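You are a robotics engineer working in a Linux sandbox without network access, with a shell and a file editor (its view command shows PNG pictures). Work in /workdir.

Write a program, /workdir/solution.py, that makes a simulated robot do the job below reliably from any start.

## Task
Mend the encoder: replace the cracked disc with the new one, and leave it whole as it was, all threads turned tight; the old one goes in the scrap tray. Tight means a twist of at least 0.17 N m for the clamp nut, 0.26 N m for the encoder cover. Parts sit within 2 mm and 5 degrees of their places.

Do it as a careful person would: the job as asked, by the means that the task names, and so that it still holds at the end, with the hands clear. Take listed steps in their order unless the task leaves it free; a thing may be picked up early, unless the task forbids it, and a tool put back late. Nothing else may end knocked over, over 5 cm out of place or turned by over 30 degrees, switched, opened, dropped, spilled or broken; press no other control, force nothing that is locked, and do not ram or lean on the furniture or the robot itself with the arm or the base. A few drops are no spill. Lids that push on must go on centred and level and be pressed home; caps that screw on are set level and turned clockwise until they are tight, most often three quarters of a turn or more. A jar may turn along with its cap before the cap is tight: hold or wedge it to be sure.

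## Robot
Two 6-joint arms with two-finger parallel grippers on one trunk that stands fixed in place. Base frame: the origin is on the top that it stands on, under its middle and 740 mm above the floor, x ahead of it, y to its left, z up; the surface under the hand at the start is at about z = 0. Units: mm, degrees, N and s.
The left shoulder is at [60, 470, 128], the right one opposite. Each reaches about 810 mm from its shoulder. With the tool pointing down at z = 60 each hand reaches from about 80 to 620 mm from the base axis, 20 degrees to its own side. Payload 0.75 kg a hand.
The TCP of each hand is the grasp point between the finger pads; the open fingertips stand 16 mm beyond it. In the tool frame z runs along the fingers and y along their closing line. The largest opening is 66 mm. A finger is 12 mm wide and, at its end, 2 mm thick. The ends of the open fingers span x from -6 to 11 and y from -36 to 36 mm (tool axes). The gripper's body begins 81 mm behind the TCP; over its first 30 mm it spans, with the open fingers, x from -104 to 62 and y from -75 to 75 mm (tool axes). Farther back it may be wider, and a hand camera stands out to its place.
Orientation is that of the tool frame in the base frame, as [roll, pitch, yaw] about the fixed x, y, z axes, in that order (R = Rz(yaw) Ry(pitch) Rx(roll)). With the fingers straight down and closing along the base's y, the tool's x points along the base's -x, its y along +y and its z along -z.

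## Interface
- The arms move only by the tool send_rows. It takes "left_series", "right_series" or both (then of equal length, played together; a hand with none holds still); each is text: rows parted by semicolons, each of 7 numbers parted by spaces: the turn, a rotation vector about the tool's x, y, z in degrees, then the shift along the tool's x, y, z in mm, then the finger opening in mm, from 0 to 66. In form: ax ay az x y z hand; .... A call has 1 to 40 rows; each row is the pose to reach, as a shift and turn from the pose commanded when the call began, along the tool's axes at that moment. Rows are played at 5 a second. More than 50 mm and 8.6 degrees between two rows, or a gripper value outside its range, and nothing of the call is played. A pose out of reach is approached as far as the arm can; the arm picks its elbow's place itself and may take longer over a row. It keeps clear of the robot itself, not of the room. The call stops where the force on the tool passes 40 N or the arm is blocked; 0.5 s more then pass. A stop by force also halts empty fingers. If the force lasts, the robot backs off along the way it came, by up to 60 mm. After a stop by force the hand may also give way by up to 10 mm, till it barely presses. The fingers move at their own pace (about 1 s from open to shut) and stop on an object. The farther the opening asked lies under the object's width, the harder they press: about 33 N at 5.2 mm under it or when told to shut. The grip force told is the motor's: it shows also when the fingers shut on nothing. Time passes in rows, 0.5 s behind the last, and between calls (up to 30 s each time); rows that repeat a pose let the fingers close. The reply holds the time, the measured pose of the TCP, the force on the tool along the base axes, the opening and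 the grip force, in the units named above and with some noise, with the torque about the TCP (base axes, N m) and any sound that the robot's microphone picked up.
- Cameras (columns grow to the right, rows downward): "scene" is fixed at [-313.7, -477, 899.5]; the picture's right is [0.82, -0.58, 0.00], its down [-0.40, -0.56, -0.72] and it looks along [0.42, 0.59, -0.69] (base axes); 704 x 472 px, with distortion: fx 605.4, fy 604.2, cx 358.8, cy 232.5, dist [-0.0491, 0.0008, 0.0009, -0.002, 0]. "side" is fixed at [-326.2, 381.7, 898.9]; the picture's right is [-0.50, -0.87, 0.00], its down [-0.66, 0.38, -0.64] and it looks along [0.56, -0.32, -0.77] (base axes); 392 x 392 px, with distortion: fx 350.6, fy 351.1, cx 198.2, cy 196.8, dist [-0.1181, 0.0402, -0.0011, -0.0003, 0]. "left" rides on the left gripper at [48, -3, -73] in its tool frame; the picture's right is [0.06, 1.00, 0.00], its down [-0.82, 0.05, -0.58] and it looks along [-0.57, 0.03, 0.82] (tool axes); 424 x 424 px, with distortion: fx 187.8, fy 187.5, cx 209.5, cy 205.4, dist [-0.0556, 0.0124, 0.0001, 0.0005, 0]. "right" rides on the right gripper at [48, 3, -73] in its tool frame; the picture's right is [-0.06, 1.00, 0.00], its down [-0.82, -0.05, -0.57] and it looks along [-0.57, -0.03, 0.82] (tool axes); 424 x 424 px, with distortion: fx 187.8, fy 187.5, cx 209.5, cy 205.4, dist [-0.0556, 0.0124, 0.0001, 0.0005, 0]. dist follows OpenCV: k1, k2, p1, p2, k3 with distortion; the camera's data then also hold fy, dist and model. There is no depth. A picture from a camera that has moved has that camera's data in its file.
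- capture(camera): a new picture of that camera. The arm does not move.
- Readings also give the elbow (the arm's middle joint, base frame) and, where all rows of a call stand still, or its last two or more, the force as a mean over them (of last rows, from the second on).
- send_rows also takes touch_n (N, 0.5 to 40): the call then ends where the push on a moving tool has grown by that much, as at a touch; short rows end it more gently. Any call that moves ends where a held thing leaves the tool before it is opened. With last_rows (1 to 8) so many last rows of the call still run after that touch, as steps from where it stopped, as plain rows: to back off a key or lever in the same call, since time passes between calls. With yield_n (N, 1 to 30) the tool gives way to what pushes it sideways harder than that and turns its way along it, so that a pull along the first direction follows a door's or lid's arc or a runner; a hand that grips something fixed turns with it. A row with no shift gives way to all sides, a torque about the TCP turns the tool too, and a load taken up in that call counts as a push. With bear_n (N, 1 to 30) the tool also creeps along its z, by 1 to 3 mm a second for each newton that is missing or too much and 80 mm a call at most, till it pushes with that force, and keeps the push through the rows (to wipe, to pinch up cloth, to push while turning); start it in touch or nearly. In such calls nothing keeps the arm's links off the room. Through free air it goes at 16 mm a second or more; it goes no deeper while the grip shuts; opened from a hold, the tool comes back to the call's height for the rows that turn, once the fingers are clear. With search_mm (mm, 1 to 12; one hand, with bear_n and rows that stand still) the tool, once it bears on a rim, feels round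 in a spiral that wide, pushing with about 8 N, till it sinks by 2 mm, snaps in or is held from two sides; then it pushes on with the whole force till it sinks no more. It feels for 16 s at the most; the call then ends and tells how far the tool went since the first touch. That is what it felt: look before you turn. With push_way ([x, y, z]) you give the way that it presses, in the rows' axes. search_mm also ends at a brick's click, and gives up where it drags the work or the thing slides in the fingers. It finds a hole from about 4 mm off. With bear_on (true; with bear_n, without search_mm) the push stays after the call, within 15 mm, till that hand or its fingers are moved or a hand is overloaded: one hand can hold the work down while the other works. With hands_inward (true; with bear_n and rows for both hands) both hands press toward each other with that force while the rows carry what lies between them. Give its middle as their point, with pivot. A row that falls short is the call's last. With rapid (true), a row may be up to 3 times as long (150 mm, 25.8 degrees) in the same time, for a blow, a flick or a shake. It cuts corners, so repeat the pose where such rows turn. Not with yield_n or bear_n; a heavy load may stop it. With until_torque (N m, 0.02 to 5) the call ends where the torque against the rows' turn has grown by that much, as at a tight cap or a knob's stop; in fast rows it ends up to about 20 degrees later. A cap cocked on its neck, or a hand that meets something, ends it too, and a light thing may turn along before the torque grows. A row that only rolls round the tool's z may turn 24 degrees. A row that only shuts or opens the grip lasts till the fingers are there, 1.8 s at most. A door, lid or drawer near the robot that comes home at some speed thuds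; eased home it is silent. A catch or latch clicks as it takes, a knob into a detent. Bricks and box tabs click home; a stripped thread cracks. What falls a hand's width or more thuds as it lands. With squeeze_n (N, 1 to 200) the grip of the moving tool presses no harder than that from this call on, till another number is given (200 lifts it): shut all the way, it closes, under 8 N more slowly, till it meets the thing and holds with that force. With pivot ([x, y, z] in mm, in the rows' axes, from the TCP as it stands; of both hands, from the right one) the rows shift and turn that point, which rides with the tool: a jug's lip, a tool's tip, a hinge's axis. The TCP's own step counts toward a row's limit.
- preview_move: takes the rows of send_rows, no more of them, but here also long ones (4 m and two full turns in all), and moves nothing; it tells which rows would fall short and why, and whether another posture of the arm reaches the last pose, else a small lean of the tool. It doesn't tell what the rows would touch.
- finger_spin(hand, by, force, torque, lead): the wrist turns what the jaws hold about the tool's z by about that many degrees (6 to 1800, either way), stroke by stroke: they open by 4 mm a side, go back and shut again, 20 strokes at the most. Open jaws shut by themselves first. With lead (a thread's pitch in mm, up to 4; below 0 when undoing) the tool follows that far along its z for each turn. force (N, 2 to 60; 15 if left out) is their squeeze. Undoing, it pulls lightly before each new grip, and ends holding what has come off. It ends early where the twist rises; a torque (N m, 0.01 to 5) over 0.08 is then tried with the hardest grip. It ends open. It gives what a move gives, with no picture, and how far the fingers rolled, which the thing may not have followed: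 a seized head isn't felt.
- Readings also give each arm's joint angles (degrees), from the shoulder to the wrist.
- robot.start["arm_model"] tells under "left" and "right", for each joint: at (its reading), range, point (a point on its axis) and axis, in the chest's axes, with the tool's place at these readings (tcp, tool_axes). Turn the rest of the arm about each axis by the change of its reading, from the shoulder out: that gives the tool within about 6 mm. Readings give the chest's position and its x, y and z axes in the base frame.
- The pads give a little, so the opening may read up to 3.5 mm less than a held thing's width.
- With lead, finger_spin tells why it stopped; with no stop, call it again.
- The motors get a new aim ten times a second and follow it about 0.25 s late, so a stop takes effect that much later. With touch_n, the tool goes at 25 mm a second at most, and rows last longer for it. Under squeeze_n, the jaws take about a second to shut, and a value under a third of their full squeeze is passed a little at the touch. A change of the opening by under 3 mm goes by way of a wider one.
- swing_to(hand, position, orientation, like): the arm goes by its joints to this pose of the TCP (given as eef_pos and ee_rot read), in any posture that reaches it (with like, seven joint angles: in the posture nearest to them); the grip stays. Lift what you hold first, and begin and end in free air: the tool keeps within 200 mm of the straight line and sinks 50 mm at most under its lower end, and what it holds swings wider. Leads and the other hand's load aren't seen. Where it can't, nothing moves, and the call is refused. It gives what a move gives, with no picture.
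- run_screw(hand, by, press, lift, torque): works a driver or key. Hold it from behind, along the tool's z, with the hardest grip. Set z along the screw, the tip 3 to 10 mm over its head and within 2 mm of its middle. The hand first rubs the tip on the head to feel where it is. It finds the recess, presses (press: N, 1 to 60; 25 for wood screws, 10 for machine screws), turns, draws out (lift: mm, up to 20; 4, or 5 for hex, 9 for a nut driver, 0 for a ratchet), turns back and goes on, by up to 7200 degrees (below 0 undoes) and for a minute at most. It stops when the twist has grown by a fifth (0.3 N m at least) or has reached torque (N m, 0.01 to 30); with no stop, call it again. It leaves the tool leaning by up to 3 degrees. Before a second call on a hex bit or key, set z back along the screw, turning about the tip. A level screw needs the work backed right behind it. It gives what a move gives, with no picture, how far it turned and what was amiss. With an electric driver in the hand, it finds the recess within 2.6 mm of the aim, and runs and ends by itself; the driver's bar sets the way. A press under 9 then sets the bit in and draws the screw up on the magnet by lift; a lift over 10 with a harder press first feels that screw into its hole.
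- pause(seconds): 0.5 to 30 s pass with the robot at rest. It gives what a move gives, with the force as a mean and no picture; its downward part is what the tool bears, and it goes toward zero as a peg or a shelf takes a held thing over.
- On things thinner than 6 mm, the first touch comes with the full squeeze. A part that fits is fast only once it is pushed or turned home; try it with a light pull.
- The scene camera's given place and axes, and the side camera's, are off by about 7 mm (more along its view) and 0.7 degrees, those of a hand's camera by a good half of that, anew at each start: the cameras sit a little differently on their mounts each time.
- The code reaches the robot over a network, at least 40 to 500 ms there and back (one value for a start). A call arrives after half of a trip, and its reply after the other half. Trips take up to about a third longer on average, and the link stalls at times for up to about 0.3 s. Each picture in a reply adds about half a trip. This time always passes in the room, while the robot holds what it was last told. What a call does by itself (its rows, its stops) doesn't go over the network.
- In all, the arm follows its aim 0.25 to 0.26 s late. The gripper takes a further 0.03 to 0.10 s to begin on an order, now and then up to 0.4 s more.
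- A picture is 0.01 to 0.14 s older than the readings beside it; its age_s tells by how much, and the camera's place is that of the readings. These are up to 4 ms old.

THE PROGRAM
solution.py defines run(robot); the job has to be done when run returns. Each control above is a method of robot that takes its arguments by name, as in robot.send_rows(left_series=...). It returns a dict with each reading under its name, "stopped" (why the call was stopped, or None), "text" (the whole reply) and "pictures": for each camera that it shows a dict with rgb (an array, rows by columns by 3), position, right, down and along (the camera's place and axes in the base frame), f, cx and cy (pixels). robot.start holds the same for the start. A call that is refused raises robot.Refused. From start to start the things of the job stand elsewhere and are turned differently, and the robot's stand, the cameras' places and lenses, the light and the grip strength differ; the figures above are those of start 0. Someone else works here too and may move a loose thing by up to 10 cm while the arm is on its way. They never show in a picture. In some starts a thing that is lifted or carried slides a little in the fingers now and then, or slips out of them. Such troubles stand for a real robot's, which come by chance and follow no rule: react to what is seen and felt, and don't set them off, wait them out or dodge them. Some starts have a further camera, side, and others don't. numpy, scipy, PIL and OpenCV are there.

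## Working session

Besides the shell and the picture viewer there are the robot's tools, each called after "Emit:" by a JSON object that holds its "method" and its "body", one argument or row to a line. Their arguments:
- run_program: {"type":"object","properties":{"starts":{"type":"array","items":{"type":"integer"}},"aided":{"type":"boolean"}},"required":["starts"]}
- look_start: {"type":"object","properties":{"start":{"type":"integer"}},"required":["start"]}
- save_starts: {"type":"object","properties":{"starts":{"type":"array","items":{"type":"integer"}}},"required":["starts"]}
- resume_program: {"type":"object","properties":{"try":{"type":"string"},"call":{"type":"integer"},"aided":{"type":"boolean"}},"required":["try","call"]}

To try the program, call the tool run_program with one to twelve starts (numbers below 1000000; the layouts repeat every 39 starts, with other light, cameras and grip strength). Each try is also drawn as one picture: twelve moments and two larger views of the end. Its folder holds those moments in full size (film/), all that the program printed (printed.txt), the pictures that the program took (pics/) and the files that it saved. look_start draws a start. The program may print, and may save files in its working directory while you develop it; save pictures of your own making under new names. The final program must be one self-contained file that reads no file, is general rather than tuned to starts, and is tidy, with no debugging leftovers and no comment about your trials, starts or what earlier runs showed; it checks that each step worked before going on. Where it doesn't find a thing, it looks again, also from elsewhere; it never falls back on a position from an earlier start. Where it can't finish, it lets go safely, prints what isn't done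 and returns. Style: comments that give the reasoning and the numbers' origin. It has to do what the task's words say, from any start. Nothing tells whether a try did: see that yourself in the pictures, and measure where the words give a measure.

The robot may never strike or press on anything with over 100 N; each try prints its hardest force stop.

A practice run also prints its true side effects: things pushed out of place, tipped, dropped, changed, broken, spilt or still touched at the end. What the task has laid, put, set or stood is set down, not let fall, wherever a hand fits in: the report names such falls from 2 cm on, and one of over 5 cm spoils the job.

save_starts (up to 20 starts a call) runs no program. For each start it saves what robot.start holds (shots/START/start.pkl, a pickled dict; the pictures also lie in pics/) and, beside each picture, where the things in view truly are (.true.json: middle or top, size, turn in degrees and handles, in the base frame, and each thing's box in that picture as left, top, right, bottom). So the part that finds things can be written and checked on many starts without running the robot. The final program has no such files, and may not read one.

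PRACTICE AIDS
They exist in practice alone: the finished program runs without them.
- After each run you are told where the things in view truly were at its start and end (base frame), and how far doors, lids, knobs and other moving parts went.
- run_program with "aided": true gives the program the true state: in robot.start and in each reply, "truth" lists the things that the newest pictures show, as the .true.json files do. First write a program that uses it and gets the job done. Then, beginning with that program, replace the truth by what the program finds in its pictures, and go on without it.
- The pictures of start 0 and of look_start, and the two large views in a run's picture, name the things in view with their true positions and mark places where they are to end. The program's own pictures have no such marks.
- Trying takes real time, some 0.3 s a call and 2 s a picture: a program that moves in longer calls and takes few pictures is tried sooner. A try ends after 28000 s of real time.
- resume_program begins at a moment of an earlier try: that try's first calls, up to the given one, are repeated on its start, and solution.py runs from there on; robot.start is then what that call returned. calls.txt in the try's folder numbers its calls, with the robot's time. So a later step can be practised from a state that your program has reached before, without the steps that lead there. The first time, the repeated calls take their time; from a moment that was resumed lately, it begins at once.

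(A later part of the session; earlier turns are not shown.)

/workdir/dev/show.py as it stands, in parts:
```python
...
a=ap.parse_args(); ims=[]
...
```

```bash
cd /workdir && cat src/7*; cat dev/tail.py
```

```text
# --------------------------------------------------------------------- job

STROKE = 300      # of the wrist's 350 degrees
TRAY_REACH = 566  # the tool still points down there when a disc is over the rim


def raised(tool, by):
    """The tool drawn back along its fingers."""
    return tool @ shift(z=-by)


def nominal_hold(part):
    """A part's pose in tool axes. What is to be turned lies on the wrist's axis."""
    return shift(0 if part.threaded else PAD_MIDDLE, 0, part.grip) @ FLIP


class Job:
    def __init__(self, robot):
        self.robot = robot
        self.arm = Arm(robot)
        self.scene = Scene(self.arm)

    def tool_for(self, frame, roll, hold):
        """The tool's pose for a part at `frame` that is held as in `hold`."""
        tool = frame @ inv(hold)
        # The part is round, so the tool may swing round the part's axis.
        wanted = heading(frame[:2, 3] - self.arm.base) + 180 + roll
        return frame @ turn(z=wanted - heading(tool[:2, 0])) @ inv(hold)

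    def best_roll(self, part, frame, hold):
        """The wrist's roll that keeps the hand clear at this pose; None if none does."""
        def gap(roll):
            return self.scene.clearance(self.tool_for(frame, roll, hold), part)

        # A gap of 20 mm is ample; beyond that, the less roll the better.
        for roll in sorted(range(-150, 151, 15), key=lambda r: abs(r) / 30 - min(gap(r), 20)):
            tool = self.tool_for(frame, roll, hold)
            if gap(roll) > 0 and self.arm.reaches(shift(z=HOVER) @ tool, tool):
                return roll
        return None

    def surround(self, part, roll, see):
        """Bring the open fingers round a part, which `see` finds in a view."""
        arm = self.arm
        for _ in range(4):
            goal = self.tool_for(see(arm.look(), part), roll, nominal_hold(part))
            miss = (inv(goal) @ arm.tool)[:3, 3]
            if norm(miss) < 8:
                return arm.move(goal, within=1.2)
            if norm(miss[:2]) > 3:  # line up above it first
                arm.move(raised(arm.tool, max(0, HOVER + miss[2])))
                arm.move(raised(goal, HOVER), within=2)
            arm.lower(goal)
            if arm.tool[2, 3] - goal[2, 3] > 6:
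                raise Trouble(f"the fingers met something on their way to the {part.name}")
        raise Trouble(f"the hand doesn't settle round the {part.name}")

    def surround_fitted(self, part, roll):
        arm, scene = self.arm, self.scene
        goal = self.tool_for(scene.encoder @ shift(z=scene.fitted[part]), roll, nominal_hold(part))
        arm.open(part.opening)
        if norm(goal[:3, 3] - arm.tool[:3, 3]) > 8:
            arm.travel(raised(goal, HOVER))
        elif abs(roll - arm.roll_now) > 8:
            arm.roll(roll - arm.roll_now)
        self.surround(part, roll, scene.see_fitted)

    def lift(self, part):
        """Draw the gripped part straight up, and see how it is held."""
        arm, scene = self.arm, self.scene
        clear = part.entry + 10 - scene.fitted[part] if part in scene.fitted else 25
        scene.in_hand = nominal_hold(part)
        scene.lying[part] = arm.tool @ scene.in_hand
        scene.fitted.pop(part, None)
        if arm.go(shift(z=clear) @ arm.tool, pace=8):
            raise Trouble(f"the {part.name} caught on something")
        arm.move(arm.overhead(arm.tool))
        scene.see_held(arm.look())

    def unscrew(self, part):
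        """Turn a part off its thread, and end holding it."""
        arm, scene = self.arm, self.scene
        rise = part.pitch * STROKE / 360
        for _ in range(int((part.loose - part.seat) / rise) + 5):
            self.surround_fitted(part, -STROKE / 2)
            arm.close_on(part)
            arm.roll(STROKE, rise)
            scene.fitted[part] = min(scene.fitted[part] + rise, part.loose)
            if scene.fitted[part] > part.loose - 1:
                # The arm is soft: on a thread that still holds, this is a light pull.
                before = arm.tool
                arm.go(raised(before, 5), pace=4)
                if arm.tool[2, 3] - before[2, 3] > 2:
                    return
                arm.go(raised(arm.tool, -4), pace=4)
        raise Trouble(f"the {part.name} doesn't come off its thread")

    def fetch(self, part):
        """Get a part into the hand, from the encoder or from the table."""
        arm, scene = self.arm, self.scene
        if arm.holding is part:
            return
        if part not in scene.fitted:
            arm.open(part.opening)
            scene.find(part)
        if part in scene.fitted and part.threaded:
            self.unscrew(part)
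        elif part in scene.fitted:
            self.surround_fitted(part, 0)
            arm.close_on(part)
        else:
            roll = self.best_roll(part, scene.lying[part], nominal_hold(part))
            if roll is None:
                raise Trouble(f"the hand can't get at the {part.name}")
            arm.travel(raised(self.tool_for(scene.lying[part], roll, nominal_hold(part)), HOVER))
            self.surround(part, roll, scene.see_lying)
            arm.close_on(part)
        self.lift(part)

    def let_go(self, part):
        """Open, and draw back far enough to see the part whole."""
        self.arm.open(part.opening)
        self.arm.go(shift(z=HOVER) @ self.arm.tool, pace=15)

    def set_down(self, part, frame, roll):
        """Lower the held part till it stands at this pose, and let go of it."""
        arm, scene = self.arm, self.scene
        arm.travel(shift(z=HOVER) @ self.tool_for(frame, roll, scene.in_hand))
        scene.see_held(arm.look())
        goal = self.tool_for(frame, roll, scene.in_hand)
        arm.move(shift(z=HOVER) @ goal, within=3)
        arm.lower(shift(z=-15) @ goal)  # the table's height is known to 6 mm or so
        if arm.tool[2, 3] - goal[2, 3] > 10:
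            scene.bare &= norm(GRID - frame[:2, 3], axis=2) > part.radius
            raise Trouble(f"something lies where the {part.name} was to go")
        scene.lying[part] = pose((arm.tool @ scene.in_hand)[:3, 3])
        self.let_go(part)
        scene.see_lying(arm.look(), part)

    def set_aside(self, part):
        scene = self.scene
        for place in scene.free_places(part):
            frame = shift(*place, scene.table)
            roll = self.best_roll(part, frame, scene.in_hand)
            if roll is not None:
                return self.set_down(part, frame, roll)
        raise Trouble(f"there is no room for the {part.name}")

    def put_on(self, part):
        """Bring the held part over the encoder's axis, slide it down and let go."""
        arm, scene = self.arm, self.scene
        roll = STROKE / 2 if part.threaded else 0

        def tool_at(height):
            return self.tool_for(scene.encoder @ shift(z=height), roll, scene.in_hand)

        def foot():
            return (inv(scene.encoder) @ arm.tool @ scene.in_hand)[:3, 3]

        arm.travel(tool_at(part.entry + HOVER))
        for gap, within in (HOVER, 4), (15, 2), (5, 0.8):
            for _ in range(4):
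                arm.move(tool_at(part.entry + gap), within)
                view = arm.look()
                scene.see_held(view)
                scene.see_encoder(view)
                if norm(foot()[:2]) < within + 0.3:
                    break
        arm.lower(tool_at(part.loose - 5))
        if foot()[2] > part.loose + 2.5:
            raise Trouble(f"the {part.name} didn't slide on")
        scene.fitted[part] = part.loose
        del scene.lying[part]
        arm.open(part.opening)

    def screw_home(self, part):
        """Run a part down its thread until it meets its seat."""
        arm, scene = self.arm, self.scene
        sink, binding = part.pitch * STROKE / 360, 0
        for _ in range(int((part.loose - part.seat) / sink) + 6):
            self.surround_fitted(part, STROKE / 2)
            arm.close_on(part)
            # Aiming 3 mm too low pushes with 7 N, so that the thread catches.
            push = 3 if scene.fitted[part] > part.loose - 1.5 else 0
            reply = arm.roll(-STROKE, -sink - push, until_torque=0.15)
            # Running free, thread and wrist together show 0.12 N m at most.
            resisted = reply["stopped"] or reply["left_moment"][2] > 0.18
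            if resisted and scene.fitted[part] - sink < part.seat + 0.8:
                return
            binding = binding + 1 if resisted else 0
            if binding > 1:
                break
        self.unscrew(part)
        self.lift(part)
        raise Trouble(f"the {part.name} doesn't run down its thread")

    def tighten(self, part):
        """Turn a seated part on in small steps; returns the twist reached (N m)."""
        arm = self.arm

        def step():
            return arm.roll(-4, rest=3)["left_moment"][2]

        # The wrist's friction shows as a torque too: measure it with open fingers.
        self.surround_fitted(part, 90)
        friction = np.mean([step() for _ in range(4)][1:])
        arm.close_on(part)
        twists = [step() - friction]
        # Go on to well over the mark, or till the pads slip: 24 degrees with no gain.
        while len(twists) < 30 and len(twists) - np.argmax(twists) <= 6:
            twists.append(step() - friction)
            if min(twists[-2:]) > 1.6 * part.tight:
                break
        return sorted(twists)[-2]  # the highest may be noise

    # The steps. Each can be begun again after a mishap.

    def get_ready(self):
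        park_right_arm(self.robot)
        arm = self.arm
        arm.move(shift(z=max(0, LOOKOUT_HEIGHT - arm.tool[2, 3])) @ arm.tool)
        for tool in self.scene.lookouts():
            arm.travel(tool)
            if arm.find_mount():
                return self.scene.survey()
        raise Trouble("the hand camera doesn't show the fingers")

    def take_off(self, part):
        self.fetch(part)
        self.set_aside(part)

    def scrap(self, part):
        arm, scene = self.arm, self.scene
        self.fetch(part)
        scene.find_tray()
        # The disc has 22 mm of room or more each way, so it may stop 15 mm short
        # of the tray's middle. Beyond that, the tool leans out to reach.
        out = scene.tray - arm.base
        place = scene.tray - unit(out) * np.clip(norm(out) - TRAY_REACH, 0, 15)
        for lean in 0, 8, 16, 24:
            frame = (shift(*place, scene.table + 4 + part.radius * np.sin(np.radians(lean)))
                     @ turn(*lean * np.cross((*unit(out), 0), (0, 0, 1))))
            roll = self.best_roll(part, frame, scene.in_hand)
            if roll is not None:
                return self.set_down(part, frame, roll)
        raise Trouble("the hand can't get into the tray")

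    def fit(self, part):
        arm, scene = self.arm, self.scene
        if part not in scene.fitted:
            self.fetch(part)
            self.put_on(part)
        if part.threaded:
            self.screw_home(part)
            twist = self.tighten(part)
            print(f"The {part.name} is turned to {twist:.2f} N m.")
            if twist < part.tight:
                raise Trouble(f"the {part.name} isn't tight")
        self.let_go(part)
        scene.see_fitted(arm.look(), part)
        if abs(scene.fitted[part] - part.seat) > 1.8:
            self.fetch(part)
            raise Trouble(f"the {part.name} wasn't on its seat")

    def back_off(self):
        """Get clear above the work; only a part that is off the encoder stays held."""
        arm = self.arm
        if arm.holding is None or arm.holding in self.scene.fitted:
            arm.open(max(arm.opening, min(arm.width + 16, 66)))
        if arm.tool[2, 3] < TRAVEL_HEIGHT - 10:
            arm.go(shift(z=HOVER) @ arm.tool, pace=15)
            arm.go(arm.overhead(arm.tool))

    def attempt(self, step, *parts):
        """Try a step a few times, getting clear after each mishap; True if it worked."""
        for number in range(6):
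            try:
                if number:
                    self.back_off()
                step(*parts)
                return True
            except (Trouble, self.robot.Refused) as trouble:
                print(f"Mishap: {trouble}.")
        return False

    def withdraw(self):
        """End with an empty hand, well above the work."""
        self.back_off()
        if self.arm.holding:
            self.set_aside(self.arm.holding)
        self.arm.travel(self.scene.lookouts()[0])


def run(robot):
    job = Job(robot)
    steps = [("find the things", job.get_ready),
             ("take off the cover", job.take_off, COVER),
             ("take off the clamp nut", job.take_off, NUT),
             ("scrap the old disc", job.scrap, OLD_DISC),
             ("fit the new disc", job.fit, NEW_DISC),
             ("screw on the clamp nut", job.fit, NUT),
             ("screw on the cover", job.fit, COVER)]
    while steps and job.attempt(*steps[0][1:]):
        del steps[0]
    if not job.attempt(job.withdraw):
        steps.append(("get the hand clear",))
    print(f"Not done: {', '.join(step[0] for step in steps)}." if steps else "Done.")


# ======================= development tail =======================
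import os, pickle, sys, time, traceback
np.set_printoptions(precision=2, suppress=True, linewidth=220)
_LOG = []
_N = dict(call=0, pic=0, t=0.0)
_TRUTH = {}
_JOB = []
def log(*a):
    _LOG.append(' '.join(str(x) for x in a))
_names = {id(HOUSING): 'HOUS', id(COVER_SHAPE): 'COVER', id(NUT_SHAPE): 'NUT', id(NEW_DISC_SHAPE): 'DISC', id(OLD_DISC_SHAPE): 'OLD', id(CLOSED_ENCODER): 'CLOSED'}
_locate = locate
_FITS = []
def locate(view, shape, guesses, span, doubt, axes=np.eye(3), covered_by=()):
    frame, match = _locate(view, shape, guesses, span, doubt, axes, covered_by)
    name = _names.get(id(shape), 'FING')
    log(f"   fit p{_N['pic']} {sys._getframe(1).f_code.co_name} {name} m={match:.2f} at", frame[:3, 3], 'd', (frame[:3, 3] - guesses[0][:3, 3]) @ axes, 'rot', rotvec(frame[:3, :3] @ guesses[0][:3, :3].T) @ axes, f'tilt {tilt(frame):.1f}')
    try:
        e, px, _ = seen_edges(view, shape, frame, covered_by, 4)
        px = px[sample(view.open, px) > .5]
        _FITS.append(dict(pic=view.number if hasattr(view, 'number') else _N['pic'], name=name, match=match, px=px, frame=frame, cam=view.pose.copy(), who=sys._getframe(1).f_code.co_name, guess=guesses[0]))
    except Exception as ex:
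        pass
    return frame, match
_look = Arm.look
def look(self):
    v = _look(self); v.number = _N['pic']
    _VIEWS[_N['pic']] = dict(pose=v.pose.copy(), tool=self.tool, width=self.width, joints=self.joints)
    return v
_VIEWS = {}
_PICS = {}
Arm.look = look
class Spy:
    def __init__(s, robot):
        s._r = robot; s.start = robot.start; s.Refused = robot.Refused
    def __getattr__(s, name):
        f = getattr(s._r, name)
        def g(**kw):
            _N['call'] += 1
            r = f(**kw)
            who = '/'.join(sys._getframe(k).f_code.co_name for k in (4, 3, 2) if k < len(traceback.extract_stack()))
            t = r.get('truth')
            if t:
                for x in (t['things'] if isinstance(t, dict) else t):
                    if any(k in x['name'] for k in ('disc', 'clamp nut', 'encoder cover', 'scrap tray')) and 'centre' in x and (x['name'] not in _TRUTH or norm(np.subtract(x['centre'], _TRUTH[x['name']]['centre'])) > .9 or x['yaw'] != _TRUTH[x['name']]['yaw']):
                        log('   truth', x['name'], x.get('centre'), 'tilt', x.get('tilt'), 'yaw', x.get('yaw'))
                    _TRUTH[x['name']] = x
            if name == 'capture':
                _N['pic'] += 1
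                _PICS[_N['pic']] = r['pictures'][kw['camera']]
            elif name == 'preview_move':
                if 'fall short' in r['text']: log(f"c{_N['call']} preview", r['text'][:160].replace('\n', ' '))
            else:
                _N['t'] = r.get('time')
                extra = [l for l in r['text'].split('\n') if not l.startswith(('left_', 'right_', 'chest', 'time', 'left joints allow', 'truth'))]
                ser = kw.get('left_series', '')
                log(f"c{_N['call']} t{r.get('time')} {who} n{ser.count(';') + 1} [{ser.split(';')[-1]}]", {k: v for k, v in kw.items() if 'series' not in k} or '', r.get('left_eef_pos'), 'q6', r['left_joint angles'][6], 'F', r.get('left_contact_force'), 'Mz', r['left_moment'][2], 'w', r.get('left_gripper_width'), r.get('left_gripper_force'), r.get('stopped') or '', [x[:150] for x in extra] or '')
            return r
        return g
_move = Arm.move
def move(self, goal, within=6.0):
    n = _N['call']; _move(self, goal, within)
    m = inv(goal) @ self.tool
    if _N['call'] > n: log('      move miss', m[:3, 3], f'tilt {tilt(m):.2f} within', within)
Arm.move = move
for _k in ('fetch', 'set_down', 'put_on', 'screw_home', 'tighten', 'unscrew', 'lift', 'get_ready', 'scrap', 'back_off'):
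    def _wrap(k, f):
        def g(self, *a):
            log(f'=== {k}', *[x.name if isinstance(x, Part) else (x[:3, 3] if isinstance(x, np.ndarray) else x) for x in a], f"(call {_N['call']})")
            if not _JOB: _JOB.append(self)
            return f(self, *a)
        return g
    if hasattr(Job, _k): setattr(Job, _k, _wrap(_k, getattr(Job, _k)))
_sf = Scene.see_fitted
def see_fitted(self, view, part):
    r = _sf(self, view, part); log(f'      height {part.name} {self.fitted[part]:.2f}'); return r
Scene.see_fitted = see_fitted
_sh = Scene.see_held
def see_held(self, view, *a):
    r = _sh(self, view, *a); log('      in hand', self.in_hand[:3, 3], rotvec(untwisted(FLIP @ self.in_hand, np.eye(4))[:3, :3])); return r
Scene.see_held = see_held
_sv = Scene.survey
def survey(self):
    _sv(self); log('   offsets', self.arm.offsets, 'stand', self.stand[:3, 3], 'leaflet', None if self.leaflet is None else (self.leaflet[:3, 3], heading(self.leaflet[:, 0])), 'tray', self.tray, 'carrier', self.carrier, 'lying', {p.name: f[:3, 3] for p, f in self.lying.items()})
Scene.survey = survey
_ft = Scene.find_tray
def find_tray(self):
    _ft(self); log('   tray', self.tray)
Scene.find_tray = find_tray
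_print = print
def print(*a):
    log('>>>', *a); _print(*a)
_run = run
def run(robot):
    t = time.process_time()
    try:
        _run(Spy(robot))
    except Exception:
        print(traceback.format_exc()[-900:])
    finally:
        _print('calls', _N['call'], 'pics', _N['pic'], 'time', _N['t'], 'cpu', round(time.process_time() - t))
        open('log.txt', 'w').write('\n'.join(_LOG) + '\n')
        j = _JOB[0] if _JOB else None
        pickle.dump(dict(fits=_FITS, views=_VIEWS, pics=_PICS, start=robot.start, bare=j and j.scene.bare, mount=j and j.arm.mount, offsets=j and j.arm.offsets), open('dbg.pkl', 'wb'))
```

```bash
cd /workdir && ls runs | tail -12; cat dev/lg.sh; cat dev/show.py; for s in 1 4 5 6; do echo == $s; cat runs/021_start$s/printed.txt | head -30; done
```

```text
016_start6
016_start9
017_start0
018_start0
019_start0
020_start0
021_start1
021_start2
021_start3
021_start4
021_start5
021_start6
#!/bin/bash
# lg.sh RUN FROM-PATTERN [TO-PATTERN] : condensed log
sed -n "/$2/,/${3:-XXXXX}/p" /workdir/runs/$1/log.txt | sed -e 's/ 0\.000/ 0/g' -e 's/stopped in row/STOP/' -e 's/(left hand): the force on the tool/force/' -e 's/\/send n/ n/' | cut -c1-${W:-220}
"""show.py RUN [-z zoom] [-b box] pics... : overlays of the fits"""
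import sys,pickle,numpy as np,cv2,argparse
ap=argparse.ArgumentParser(); ap.add_argument('items',nargs='+'); ap.add_argument('-z',type=float,default=1.2); ap.add_argument('-b',type=int,default=0); ap.add_argument('-c',type=int,default=3); ap.add_argument('-n',action='store_true'); ap.add_argument('-f',default='')
a=ap.parse_args(); ims=[]
for it in a.items:
    if '_' in it: run=it; D=pickle.load(open(f'/workdir/runs/{run}/dbg.pkl','rb')); continue
    n=int(it); rgb=np.asarray(D['pics'][n]['rgb']).astype(np.uint8); im=cv2.resize(rgb,None,fx=a.z,fy=a.z,interpolation=cv2.INTER_CUBIC)
    fits=[f for f in D['fits'] if f['pic']==n and a.f in f['name']]; lab=f'{run} p{n}'
    for k,f in enumerate(fits):
        col=[(0,255,0),(255,0,255),(0,255,255),(255,255,0)][k%4]; lab+=f" {f['name']}{f['match']:.2f}"
        if not a.n:
            for p in f['px']: cv2.circle(im,tuple(np.round(((p+.5)*a.z-.5)*4).astype(int).tolist()),4,col,-1,cv2.LINE_AA,2)
    if a.b:
        c=fits[-1]['px'].mean(0) if fits and len(fits[-1]['px']) else np.array([212,212]); c=np.clip(c,a.b/2,424-a.b/2); x,y=((c-a.b/2)*a.z).astype(int); im=im[y:y+int(a.b*a.z),x:x+int(a.b*a.z)].copy()
    cv2.putText(im,lab[:70],(3,14),0,0.45,(0,0,0),3); cv2.putText(im,lab[:70],(3,14),0,0.45,(255,255,0),1); ims.append(im)
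h=max(i.shape[0] for i in ims); w=max(i.shape[1] for i in ims); c=min(a.c,len(ims))
W=np.zeros((h*((len(ims)+c-1)//c),w*c,3),np.uint8)
for k,i in enumerate(ims): W[k//c*h:k//c*h+i.shape[0],k%c*w:k%c*w+i.shape[1]]=i
cv2.imwrite('/tmp/m.png',W[...,::-1])
== 1
Mishap: the old disc doesn't show on the encoder.
Mishap: the old disc doesn't show on the encoder.
Mishap: the old disc slipped out of the fingers.
Mishap: the old disc doesn't show on the encoder.
Mishap: the old disc doesn't show on the encoder.
Mishap: the old disc doesn't show on the encoder.
Not done: scrap the old disc, fit the new disc, screw on the clamp nut, screw on the cover.
calls 199 pics 42 time 356.0 cpu 7
== 4
Mishap: the old disc doesn't show on the encoder.
Mishap: the old disc doesn't show on the encoder.
Mishap: the old disc doesn't show on the encoder.
Mishap: the new disc didn't slide on.
Mishap: the new disc didn't slide on.
Mishap: the new disc didn't slide on.
Mishap: the new disc didn't slide on.
Mishap: the new disc didn't slide on.
Mishap: the new disc didn't slide on.
Not done: fit the new disc, screw on the clamp nut, screw on the cover.
calls 287 pics 70 time 469.2 cpu 9
== 5
Mishap: the new disc didn't slide on.
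Mishap: the clamp nut doesn't show between the fingers.
The clamp nut is turned to 0.34 N m.
The cover is turned to 0.45 N m.
Done.
calls 419 pics 82 time 653.1 cpu 10
== 6
Mishap: the fingers met something on their way to the new disc.
Mishap: the fingers met something on their way to the new disc.
Mishap: the fingers met something on their way to the new disc.
Mishap: the fingers met something on their way to the new disc.
Mishap: the fingers met something on their way to the new disc.
Mishap: the fingers met something on their way to the new disc.
Not done: fit the new disc, screw on the clamp nut, screw on the cover.
calls 240 pics 47 time 486.6 cpu 10
```

```bash
cd /workdir && grep -n "fit p.*OLD" runs/021_start1/log.txt | cut -c1-150 | head -30; grep -n "between the fingers" -B12 runs/021_start5/log.txt | cut -c1-200
```

```text
275:   fit p30 see_fitted OLD m=0.77 at [173.01 140.46  65.76] d [-0.08 -0.18 -0.23] rot [0.   0.13 0.  ] tilt 0.2
279:   fit p31 see_fitted OLD m=0.48 at [173.34 141.11  65.65] d [-0.11 -0.2  -1.05] rot [-0.29  0.14  0.  ] tilt 0.7
292:   fit p32 see_fitted OLD m=0.77 at [172.96 140.13  65.72] d [-0.23 -0.39  0.09] rot [ 0.06  0.14 -0.  ] tilt 0.2
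296:   fit p33 see_fitted OLD m=0.44 at [173.19 140.97  65.96] d [-0.35 -0.19 -0.79] rot [-0.31  0.23 -0.  ] tilt 0.6
308:   fit p34 see_fitted OLD m=0.75 at [172.79 140.08  65.61] d [-0.24 -0.47 -0.29] rot [0.06 0.06 0.  ] tilt 0.2
312:   fit p35 see_fitted OLD m=0.52 at [173.46 140.64  65.9 ] d [-0.09 -0.5  -0.7 ] rot [-0.09  0.23  0.  ] tilt 0.4
328:   fit p36 see_fitted OLD m=0.72 at [172.76 139.9   65.45] d [ 0.1  -0.14 -0.07] rot [-0.07  0.2  -0.  ] tilt 0.3
334:   fit p37 see_fitted OLD m=0.72 at [173.13 140.42  65.63] d [ 0.06 -0.12 -0.22] rot [-0.01  0.16  0.  ] tilt 0.2
338:   fit p38 see_fitted OLD m=0.47 at [173.61 141.1   66.05] d [ 0.12 -0.17 -0.6 ] rot [0.06 0.15 0.  ] tilt 0.3
351:   fit p39 see_fitted OLD m=0.74 at [173.   140.47  65.49] d [-0.05 -0.14 -0.28] rot [-0.   -0.01 -0.  ] tilt 0.3
355:   fit p40 see_fitted OLD m=0.49 at [173.58 140.77  65.8 ] d [-0.03 -0.16 -0.56] rot [0.12 0.21 0.  ] tilt 0.2
367:   fit p41 see_fitted OLD m=0.74 at [172.88 140.44  65.3 ] d [-0.13 -0.2  -0.06] rot [-0.02  0.01 -0.  ] tilt 0.3
371:   fit p42 see_fitted OLD m=0.49 at [173.54 141.24  66.29] d [-0.07 -0.02 -0.28] rot [0.03 0.2  0.  ] tilt 0.3
504-   fit p55 fit_lying NUT m=0.79 at [140.19  14.66  -1.1 ] d [ 0.56 -0.89 -1.15] rot [-0.76 -0.36  0.  ] tilt 1.0
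505-c247 t381.6 move/go/send n3 [-0.448 -1.684 0.047 -2.383 -0.577 -7.140 40.400]  [141.8, 12.1, 18.8] q6 -0.6 F [1.9, -4.4, 2.0] Mz -0.06 w 40.6 0.1  
506-c248 t382.8 move/go/send n3 [0.150 -1.375 0.041 -7.228 2.942 -5.051 40.400]  [141.8, 9.6, 19.1] q6 -1.0 F [-0.7, -0.1, -1.6] Mz 0.04 w 40.6 0.0  
507-      move miss [ 0.48 -0.17  1.78] tilt 0.13 within 1.2
508-c249 t384.4 fetch/close_on/send n3 [0.000 0.000 0.000 0.000 0.000 0.000 0.000]  [141.3, 9.3, 19.5] q6 -1.1 F [0.4, -1.3, 0.3] Mz 0.01 w 23.4 31.9  
509-=== lift clamp nut (call 249)
510-   truth clamp nut [147.0, 19.0, 32.0] tilt 0 yaw -31.0
511-c250 t386.4 lift/go/send n7 [0.021 0.004 0.044 -1.557 0.197 -25.372 0.000]  [141.3, 9.4, 41.3] q6 -1.2 F [0.0, 0.0, -2.6] Mz 0.01 w 23.4 32.0  
512-   truth clamp nut [147.0, 19.0, 164.0] tilt 0 yaw -31.0
513-c251 t388.9 move/go/send n9 [0.055 -0.096 -0.024 -6.629 1.119 -132.408 0.000]  [142.0, 10.1, 173.9] q6 -1.2 F [0.5, -1.1, -2.4] Mz 0.07 w 23.4 31.6  
514-      move miss [-0.09  0.66 -0.72] tilt 0.12 within 6.0
515-   fit p56 see_held NUT m=0.45 at [140.91  13.61 152.75] d [ 0.17 -0.03 -0.44] rot [ 0.02 -0.74  0.  ] tilt 1.6
516:>>> Mishap: the clamp nut doesn't show between the fingers.
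```

```bash
cd /workdir && python dev/show.py 021_start5 55 56 57 58 -z 5 -b 110 -c 4 -f NUT && cp /tmp/m.png /tmp/a.png && python dev/show.py 021_start5 55 56 57 58 -z 5 -b 110 -c 4 -f NUT -n && python -c "
import cv2,numpy as np
cv2.imwrite('/tmp/m.png',cv2.resize(np.vstack([cv2.imread('/tmp/a.png'),cv2.imread('/tmp/m.png')]),None,fx=.8,fy=.8))"
```

```text
(no output)
```

View /tmp/m.png

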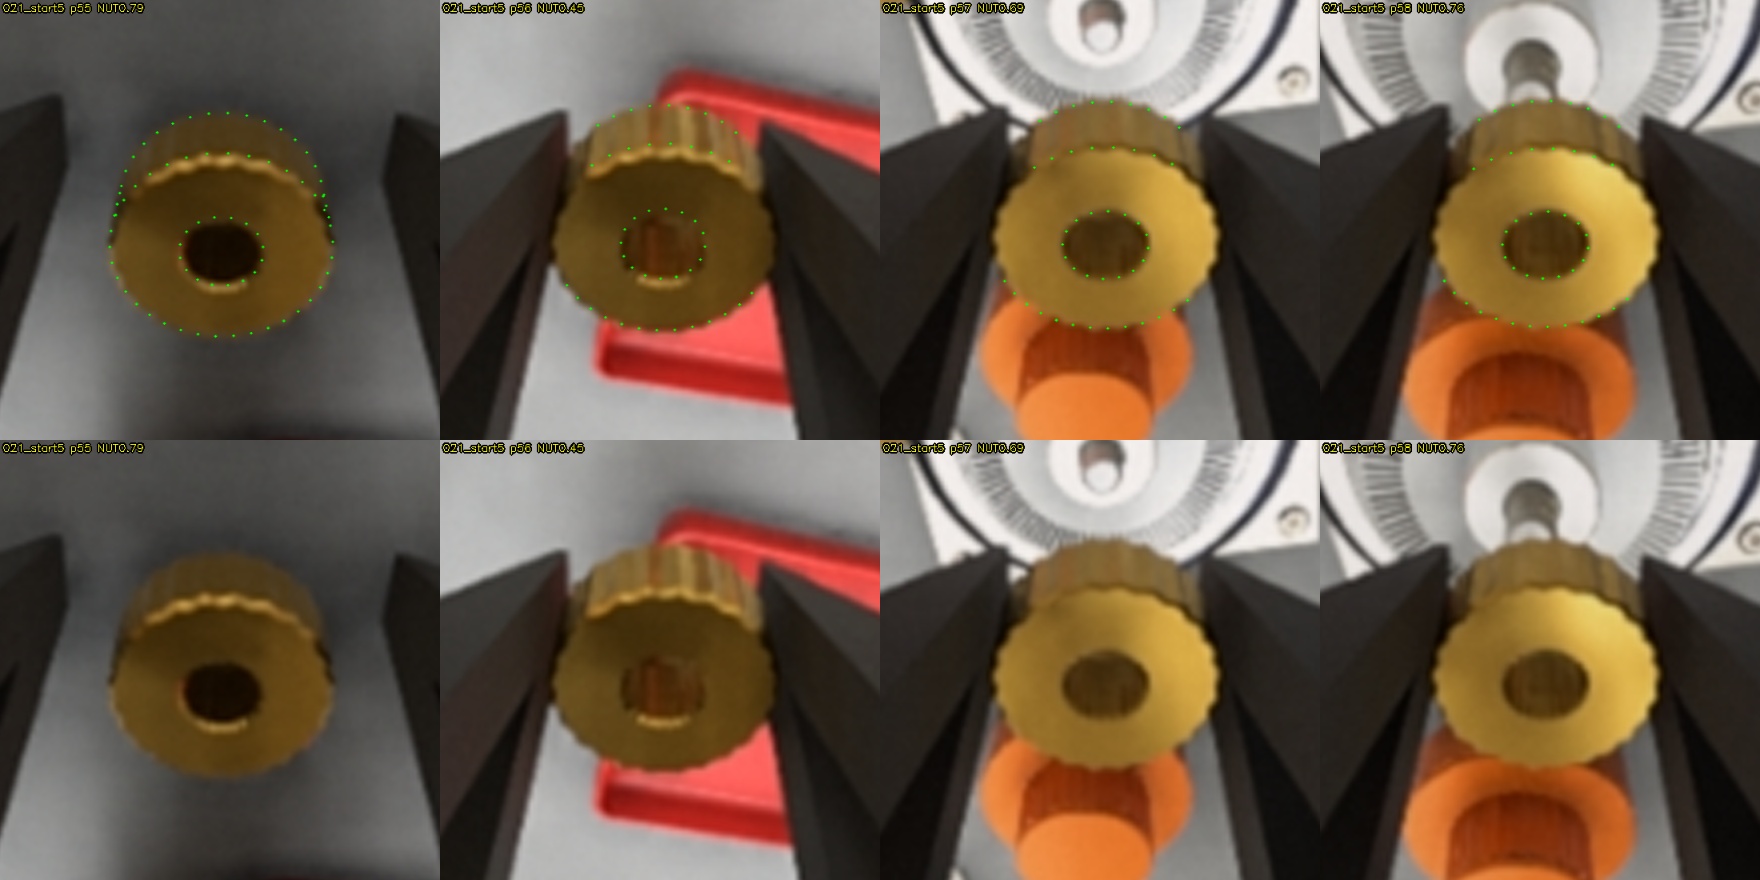

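```bash
cd /workdir && python dev/show.py 021_start1 30 31 35 -z 2.6 -b 230 -c 3 -f OLD && cp /tmp/m.png /tmp/a.png && python dev/show.py 021_start1 30 31 35 -z 2.6 -b 230 -c 3 -f OLD -n && python -c "
import cv2,numpy as np
cv2.imwrite('/tmp/m.png',np.vstack([cv2.imread('/tmp/a.png'),cv2.imread('/tmp/m.png')]))"; W=200 dev/lg.sh 021_start1 'fit p35' 'fit p36' 
```

```text
   fit p35 see_encoder HOUS m=0.93 at [173.98 140.78  -0.96] d [0.69 0.46 0.98] rot [-0.3  -0.36  0.4 ] tilt 0.5
   fit p35 see_fitted OLD m=0.52 at [173.46 140.64  65.9 ] d [-0.09 -0.5  -0.7 ] rot [-0.09  0.23  0.  ] tilt 0.4
      height old disc 66.86
   truth cracked disc [175.0, 140.0, 76.0] tilt 0 yaw -89.0
c168 t302.0 fetch/close_on n3 [0.000 0 0 0 0 0 0]  [174.1, 137.0, 85.2] q6 2.9 F [-0.1, 0.3, 4.9] Mz 0.01 w 20.9 32.8  
=== lift old disc (call 168)
   truth cracked disc [175.0, 140.0, 76.0] tilt 0 yaw -86.0
c169 t304.9 lift/go n10 [0.060 -1.402 -0.015 -3.312 -0.177 -49.706 0]  [172.9, 139.4, 123.6] q6 2.9 F [1.0, 0.3, 0.2] Mz -0.03 w 0.0 26.2 STOP 10 (left hand): the held thing left the tool; the command
>>> Mishap: the old disc slipped out of the fingers.
=== back_off (call 169)
c170 t306.3 back_off/open n2 [0.000 0 0 0 0 0 16.000]  [173.0, 139.5, 123.6] q6 2.9 F [0.5, -1.0, 0.2] Mz -0.01 w 15.9 0.0  
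c171 t308.4 back_off/go n7 [-0.015 -0.013 -0.055 -0.112 0.017 -45.156 16.000]  [172.1, 141.1, 161.2] q6 2.9 F [0.0, -1.0, -3.0] Mz -0.07 w 15.9 0.1  
c172 t309.7 back_off/go n3 [-0.000 -0.000 0.001 0.139 0.003 -8.292 16.000]  [171.6, 141.6, 169.5] q6 2.9 F [1.0, -0.5, -2.4] Mz -0.03 w 15.9 0.0  
=== scrap old disc (call 172)
=== fetch old disc (call 172)
c173 t311.2 fetch/open n2 [0.000 0 0 0 0 0 37.000]  [171.5, 141.5, 171.2] q6 2.9 F [-0.6, -0.9, -2.1] Mz 0.0 w 37.1 0.0  
   fit p36 see_encoder HOUS m=0.94 at [172.98 139.83  -2.48] d [-1.   -0.95 -1.52] rot [-0.18 -0.28  0.14] tilt 0.3
```

View /tmp/m.png

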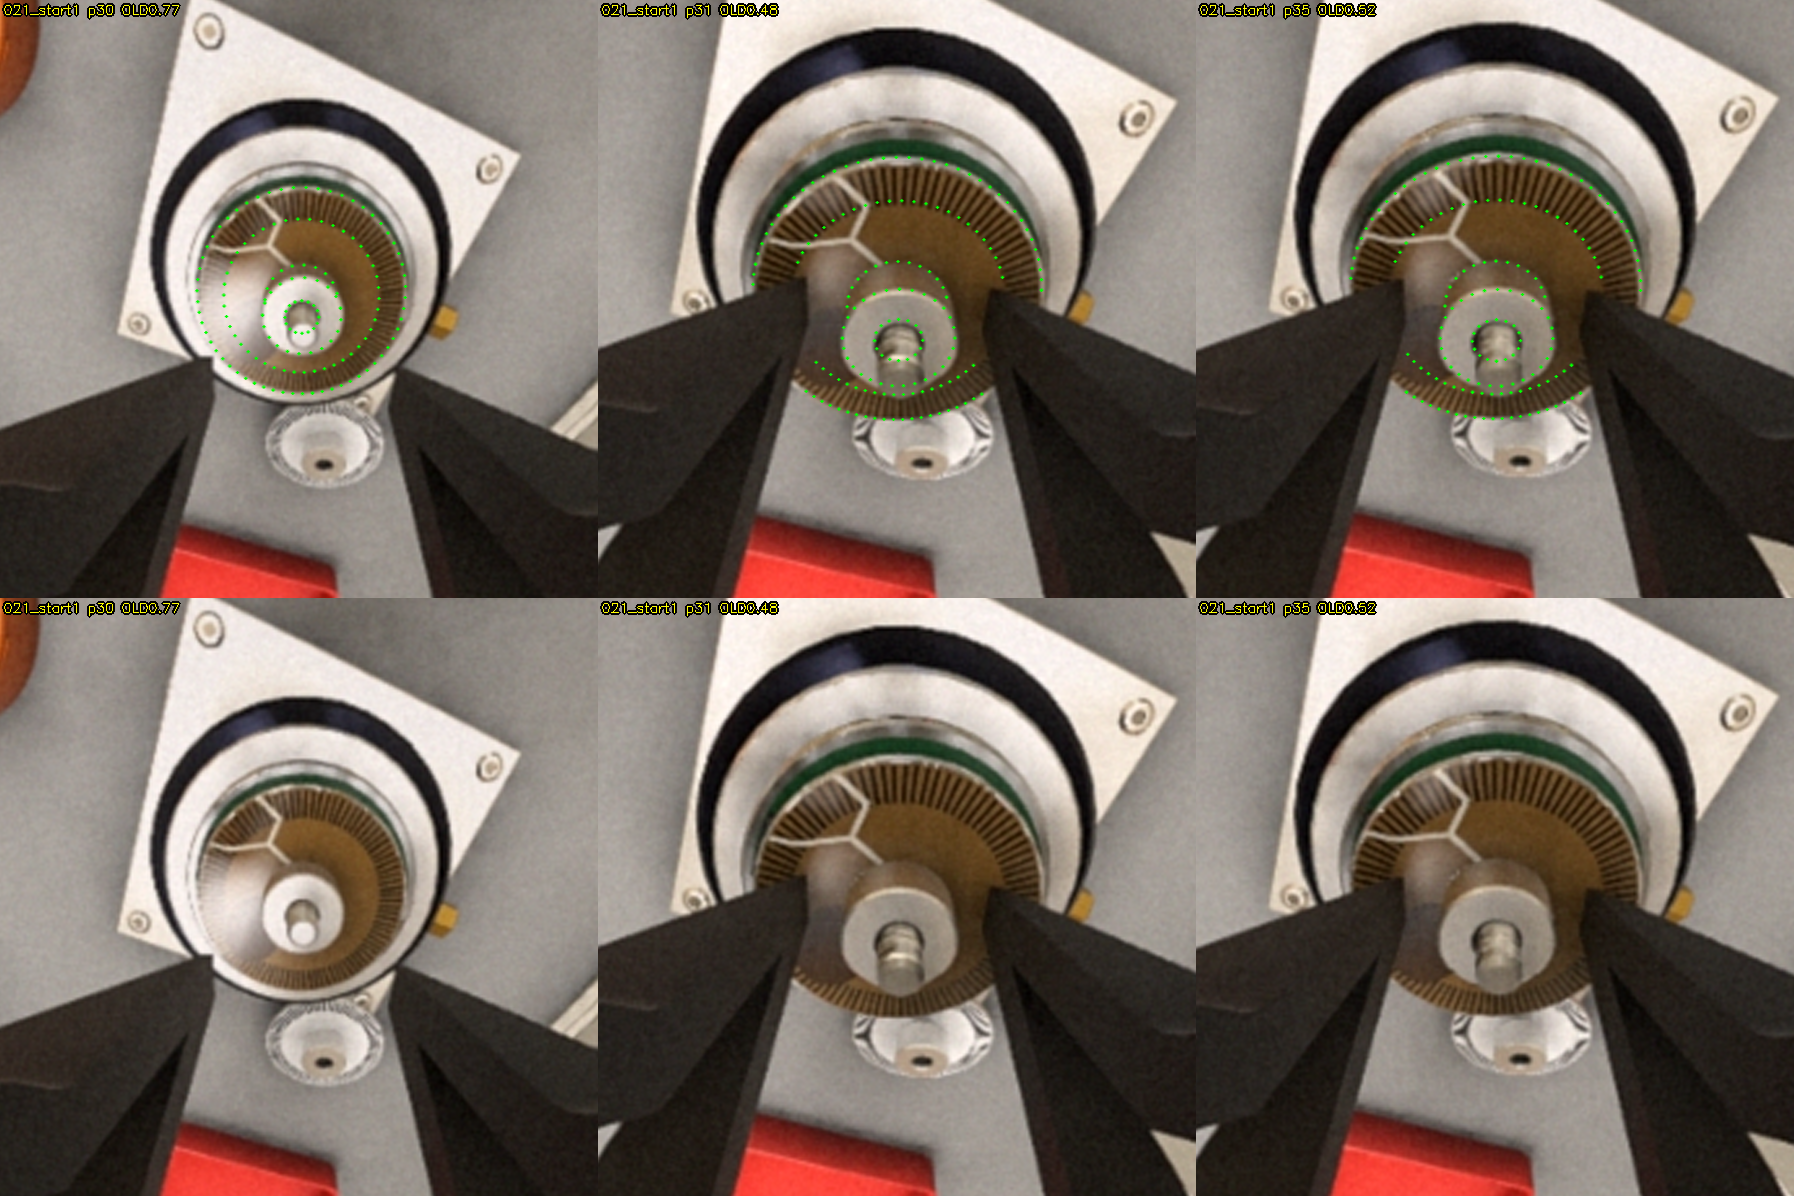

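```bash
cd /workdir && W=330 dev/lg.sh 021_start6 '=== fetch new disc' 'Mishap' | grep -v "fit p.*\(m=0.[0-4]\)" | head -40; echo; W=200 dev/lg.sh 021_start5 '=== put_on new disc' 'Mishap' | head -50 | tail -22
```

```text
=== fetch new disc (call 155)
c156 t322.2 fetch/open n2 [0.000 0 0 0 0 0 37.000]  [224.6, -69.3, 70.5] q6 0.1 F [0.9, -0.8, -2.3] Mz -0.09 w 36.8 0.1  
c157 t324.9 move/go n9 [-0.001 0.245 -0.039 76.165 0.296 -99.502 37.000]  [202.9, 2.8, 174.6] q6 0.1 F [1.9, -7.0, 1.0] Mz -0.04 w 36.8 0.1  
      move miss [ 0.74  0.28 -5.1 ] tilt 1.00 within 6.0
c158 t330.1 move/go n21 [0.185 2.937 -36.782 362.457 99.929 1.111 37.000]  [187.2, 378.4, 170.5] q6 -1.8 F [1.4, -0.8, 1.7] Mz 0.09 w 36.8 0.0  
c159 t331.6 move/go n3 [-1.086 0.762 -0.412 -7.112 0.448 1.114 37.000]  [190.2, 377.8, 166.3] q6 -0.2 F [-0.7, 2.7, -2.3] Mz -0.07 w 36.8 0.1  
      move miss [2.93 0.89 1.3 ] tilt 0.13 within 6.0
   fit p36 fit_lying DISC m=0.69 at [202.   368.5    8.06] d [0.   2.5  8.85] rot [ 5.24 -8.03  0.  ] tilt 9.6
c162 t334.9 travel/roll n5 [0 0 83.259 0 0 -0.000 37]  [191.1, 376.7, 166.4] q6 -82.5 F [-0.5, 0.5, -1.7] Mz 0.04 w 36.8 0.3  
c163 t337.6 move/go n9 [-3.221 10.085 22.302 -9.459 -6.016 1.214 37.000]  [184.0, 370.1, 169.3] q6 -88.7 F [0.9, -2.2, 2.2] Mz 0.1 w 36.8 0.0  
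      move miss [ 1.16 -0.41 -1.88] tilt 0.73 within 6.0
c164 t340.3 move/go n9 [1.101 0.143 -1.208 -14.694 0.026 97.702 37.000]  [184.9, 370.9, 72.6] q6 -83.9 F [-0.1, -0.6, 3.2] Mz -0.04 w 36.8 0.1  
      move miss [ 1.72  0.24 -1.22] tilt 0.23 within 6.0
   fit p37 fit_lying DISC m=0.79 at [200.65 369.7   10.1 ] d [-1.35  1.2   2.03] rot [ 2.45 -1.8  -0.  ] tilt 12.5
c166 t343.2 move/go n6 [0.264 3.248 -0.390 -3.667 3.540 -4.418 37.000]  [182.2, 370.2, 72.0] q6 -77.0 F [-1.4, 2.2, -1.2] Mz -0.05 w 36.8 0.0  
      move miss [ 1.33 -0.15  1.06] tilt 0.13 within 2
c167 t345.9 lower/go n19 [0.732 0.012 0.130 -0.859 -4.057 48.167 37.000] {'touch_n': 8} [184.0, 371.8, 55.8] q6 -76.6 F [-0.4, 0.0, 2.7] Mz -0.02 w 36.8 0.1  ["left hand out of reach, approached as far as the arm can: row 8 (row 8: the arm would meet the robot's body; short by 5.0 mm and 0.0 degrees)"]
>>> Mishap: the fingers met something on their way to the new disc.
=== fetch new disc (call 170)
c171 t353.6 fetch/open n2 [0.000 0 0 0 0 0 37.000]  [184.3, 371.1, 169.3] q6 -83.6 F [-0.9, -0.7, -2.8] Mz 0.03 w 36.8 0.1  
c172 t355.5 travel/roll n5 [0 0 -83.424 0 0 -0.000 37]  [184.5, 371.6, 170.4] q6 -1.0 F [-1.3, 2.2, -1.8] Mz -0.06 w 36.8 0.1  
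c173 t358.5 move/go n10 [13.506 2.141 -20.917 -1.640 8.730 4.857 37.000]  [192.3, 375.5, 167.0] q6 0.4 F [-2.0, 0.4, -1.7] Mz -0.02 w 36.8 0.0  
      move miss [-0.96 -0.02  0.59] tilt 0.33 within 6.0
   fit p38 fit_lying DISC m=0.69 at [201.94 368.28   7.81] d [-0.06  2.28  8.6 ] rot [ 5.43 -8.02  0.  ] tilt 9.7
c176 t361.7 travel/roll n5 [0 0 83.656 0 0 -0.000 37]  [192.9, 375.8, 167.2] q6 -82.8 F [-2.3, -0.7, -1.9] Mz 0.07 w 36.8 0.0  
c177 t364.5 move/go n9 [-3.022 10.451 22.361 -9.655 -7.942 2.266 37.000]  [183.7, 369.9, 169.0] q6 -87.4 F [1.6, -1.1, 0.4] Mz 0.04 w 36.8 0.1  
      move miss [ 1.07 -0.76 -1.6 ] tilt 0.86 within 6.0
c178 t367.2 move/go n9 [1.058 0.170 -0.586 -15.530 0.358 97.826 37.000]  [183.7, 370.5, 71.5] q6 -83.5 F [-1.0, -0.4, 1.9] Mz 0.01 w 36.8 0.1  
      move miss [ 0.64 -0.55 -0.6 ] tilt 0.38 within 6.0
   fit p39 fit_lying DISC m=0.79 at [200.41 369.7   10.36] d [-1.53  1.41  2.55] rot [ 2.31 -1.82 -0.  ] tilt 12.5
c180 t370.0 move/go n6 [0.720 3.207 -0.096 -3.533 2.941 -4.415 37.000]  [181.2, 370.5, 70.7] q6 -76.5 F [-1.1, 2.2, -0.7] Mz -0.04 w 36.8 0.0  
      move miss [ 0.52 -0.93  2.62] tilt 0.77 within 2
c181 t372.4 lower/go n18 [0.696 -0.030 -0.218 0.030 -3.713 48.334 37.000] {'touch_n': 8} [182.9, 372.8, 56.5] q6 -76.0 F [-1.5, -0.7, 1.9] Mz -0.01 w 36.8 0.1  ["left hand out of reach, approached as far as the arm can: row 6 (row 6: the arm would meet the robot's body; short by 3.0 mm and 0.0 degrees)"]
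>>> Mishap: the fingers met something on their way to the new disc.
=== fetch new disc (call 184)
c185 t380.0 fetch/open n2 [0.000 0 0 0 0 0 37.000]  [183.4, 372.2, 170.3] q6 -83.5 F [0.5, -0.4, -1.4] Mz -0.04 w 36.8 0.0  
c186 t381.9 travel/roll n5 [0 0 -83.467 0 0 -0.000 37]  [183.3, 372.6, 170.5] q6 -1.2 F [-0.3, -0.4, -1.3] Mz -0.07 w 36.8 0.0  
c187 t384.9 move/go n10 [13.670 1.470 -21.324 -2.201 8.972 5.220 37.000]  [192.9, 376.4, 167.6] q6 0.1 F [-3.4, 0.8, -2.0] Mz -0.01 w 36.8 0.0  
      move miss [-1.12  1.25  0.06] tilt 0.36 within 6.0
   fit p40 fit_lying DISC m=0.70 at [201.82 368.4    7.79] d [-0.18  2.4   8.58] rot [ 5.12 -7.72 -0.  ] tilt 9.3

   fit p43 see_held DISC m=0.68 at [169.43 134.65 101.98] d [ 0.02  0.01 -0.05] rot [-0.07 -0.02  0.  ] tilt 0.1
      in hand [ 4.11  0.1  20.68] [-1.   -0.21  0.  ]
   fit p43 see_encoder HOUS m=0.99 at [168.94 135.75  -0.61] d [ 0.05  0.17 -0.02] rot [-0.04 -0.09  0.06] tilt 0.1
   truth new disc [176.0, 140.0, 110.0] tilt 0 yaw 32.0
c194 t319.1 move/go n3 [0.140 0.711 0.526 4.898 -2.360 2.638 0]  [173.2, 128.6, 124.4] q6 -2.2 F [1.6, -4.3, 0.4] Mz -0.01 w 20.7 32.0  
   truth new disc [175.0, 137.0, 113.0] tilt 1 yaw 32.0
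c195 t320.3 move/go n3 [0.102 -1.314 -0.445 -6.441 -1.535 -4.784 0]  [172.8, 125.4, 127.5] q6 -2.2 F [0.9, -1.0, -2.1] Mz -0.03 w 20.7 32.4  
   truth new disc [176.0, 139.0, 110.0] tilt 1 yaw 32.0
c196 t321.5 move/go n3 [-0.222 1.131 -0.620 5.261 4.154 6.113 0]  [173.3, 127.3, 124.1] q6 -2.2 F [0.5, -3.2, 0.6] Mz -0.07 w 20.7 32.4  
      move miss [-0.35  0.25  1.04] tilt 0.22 within 0.8
   fit p44 see_held DISC m=0.68 at [169.86 134.13 101.29] d [-0.02 -0.01  0.06] rot [ 0.04 -0.06  0.  ] tilt 0.4
      in hand [ 4.09  0.09 20.74] [-0.96 -0.14  0.  ]
   fit p44 see_encoder HOUS m=0.96 at [168.91 135.58  -0.3 ] d [-0.02 -0.17  0.31] rot [-0.01  0.06  0.06] tilt 0.1
   truth new disc [176.0, 139.0, 113.0] tilt 1 yaw 32.0
c198 t322.9 move/go n3 [0.289 -0.581 -0.280 -3.784 -0.364 -6.202 0]  [173.2, 127.2, 126.9] q6 -1.8 F [-1.1, 2.0, -1.9] Mz -0.05 w 20.7 31.5  
      move miss [-0.11 -0.13 -1.43] tilt 0.18 within 0.8
   fit p45 see_held DISC m=0.66 at [169.87 134.23 104.14] d [-0.01  0.   -0.05] rot [-0.07  0.02 -0.  ] tilt 0.2
      in hand [ 4.09  0.09 20.69] [-1.03 -0.16 -0.  ]
   fit p45 see_encoder HOUS m=0.98 at [168.87 135.69  -0.75] d [-0.05  0.1  -0.45] rot [-0.04 -0.05  0.03] tilt 0.1
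   truth new disc [175.0, 139.0, 104.0] tilt 1 yaw 32.0
c200 t325.1 lower/go n18 [0.192 1.468 0.530 7.443 -0.173 50.665 0] {'touch_n': 8} [173.2, 127.3, 118.1] q6 -1.9 F [-1.2, 0.1, 0.0] Mz 0.02 w 20.7 31.3 STOP 6 force changed by as much as was asked; the
   truth new disc [175.0, 140.0, 103.0] tilt 3 yaw 32.0
```

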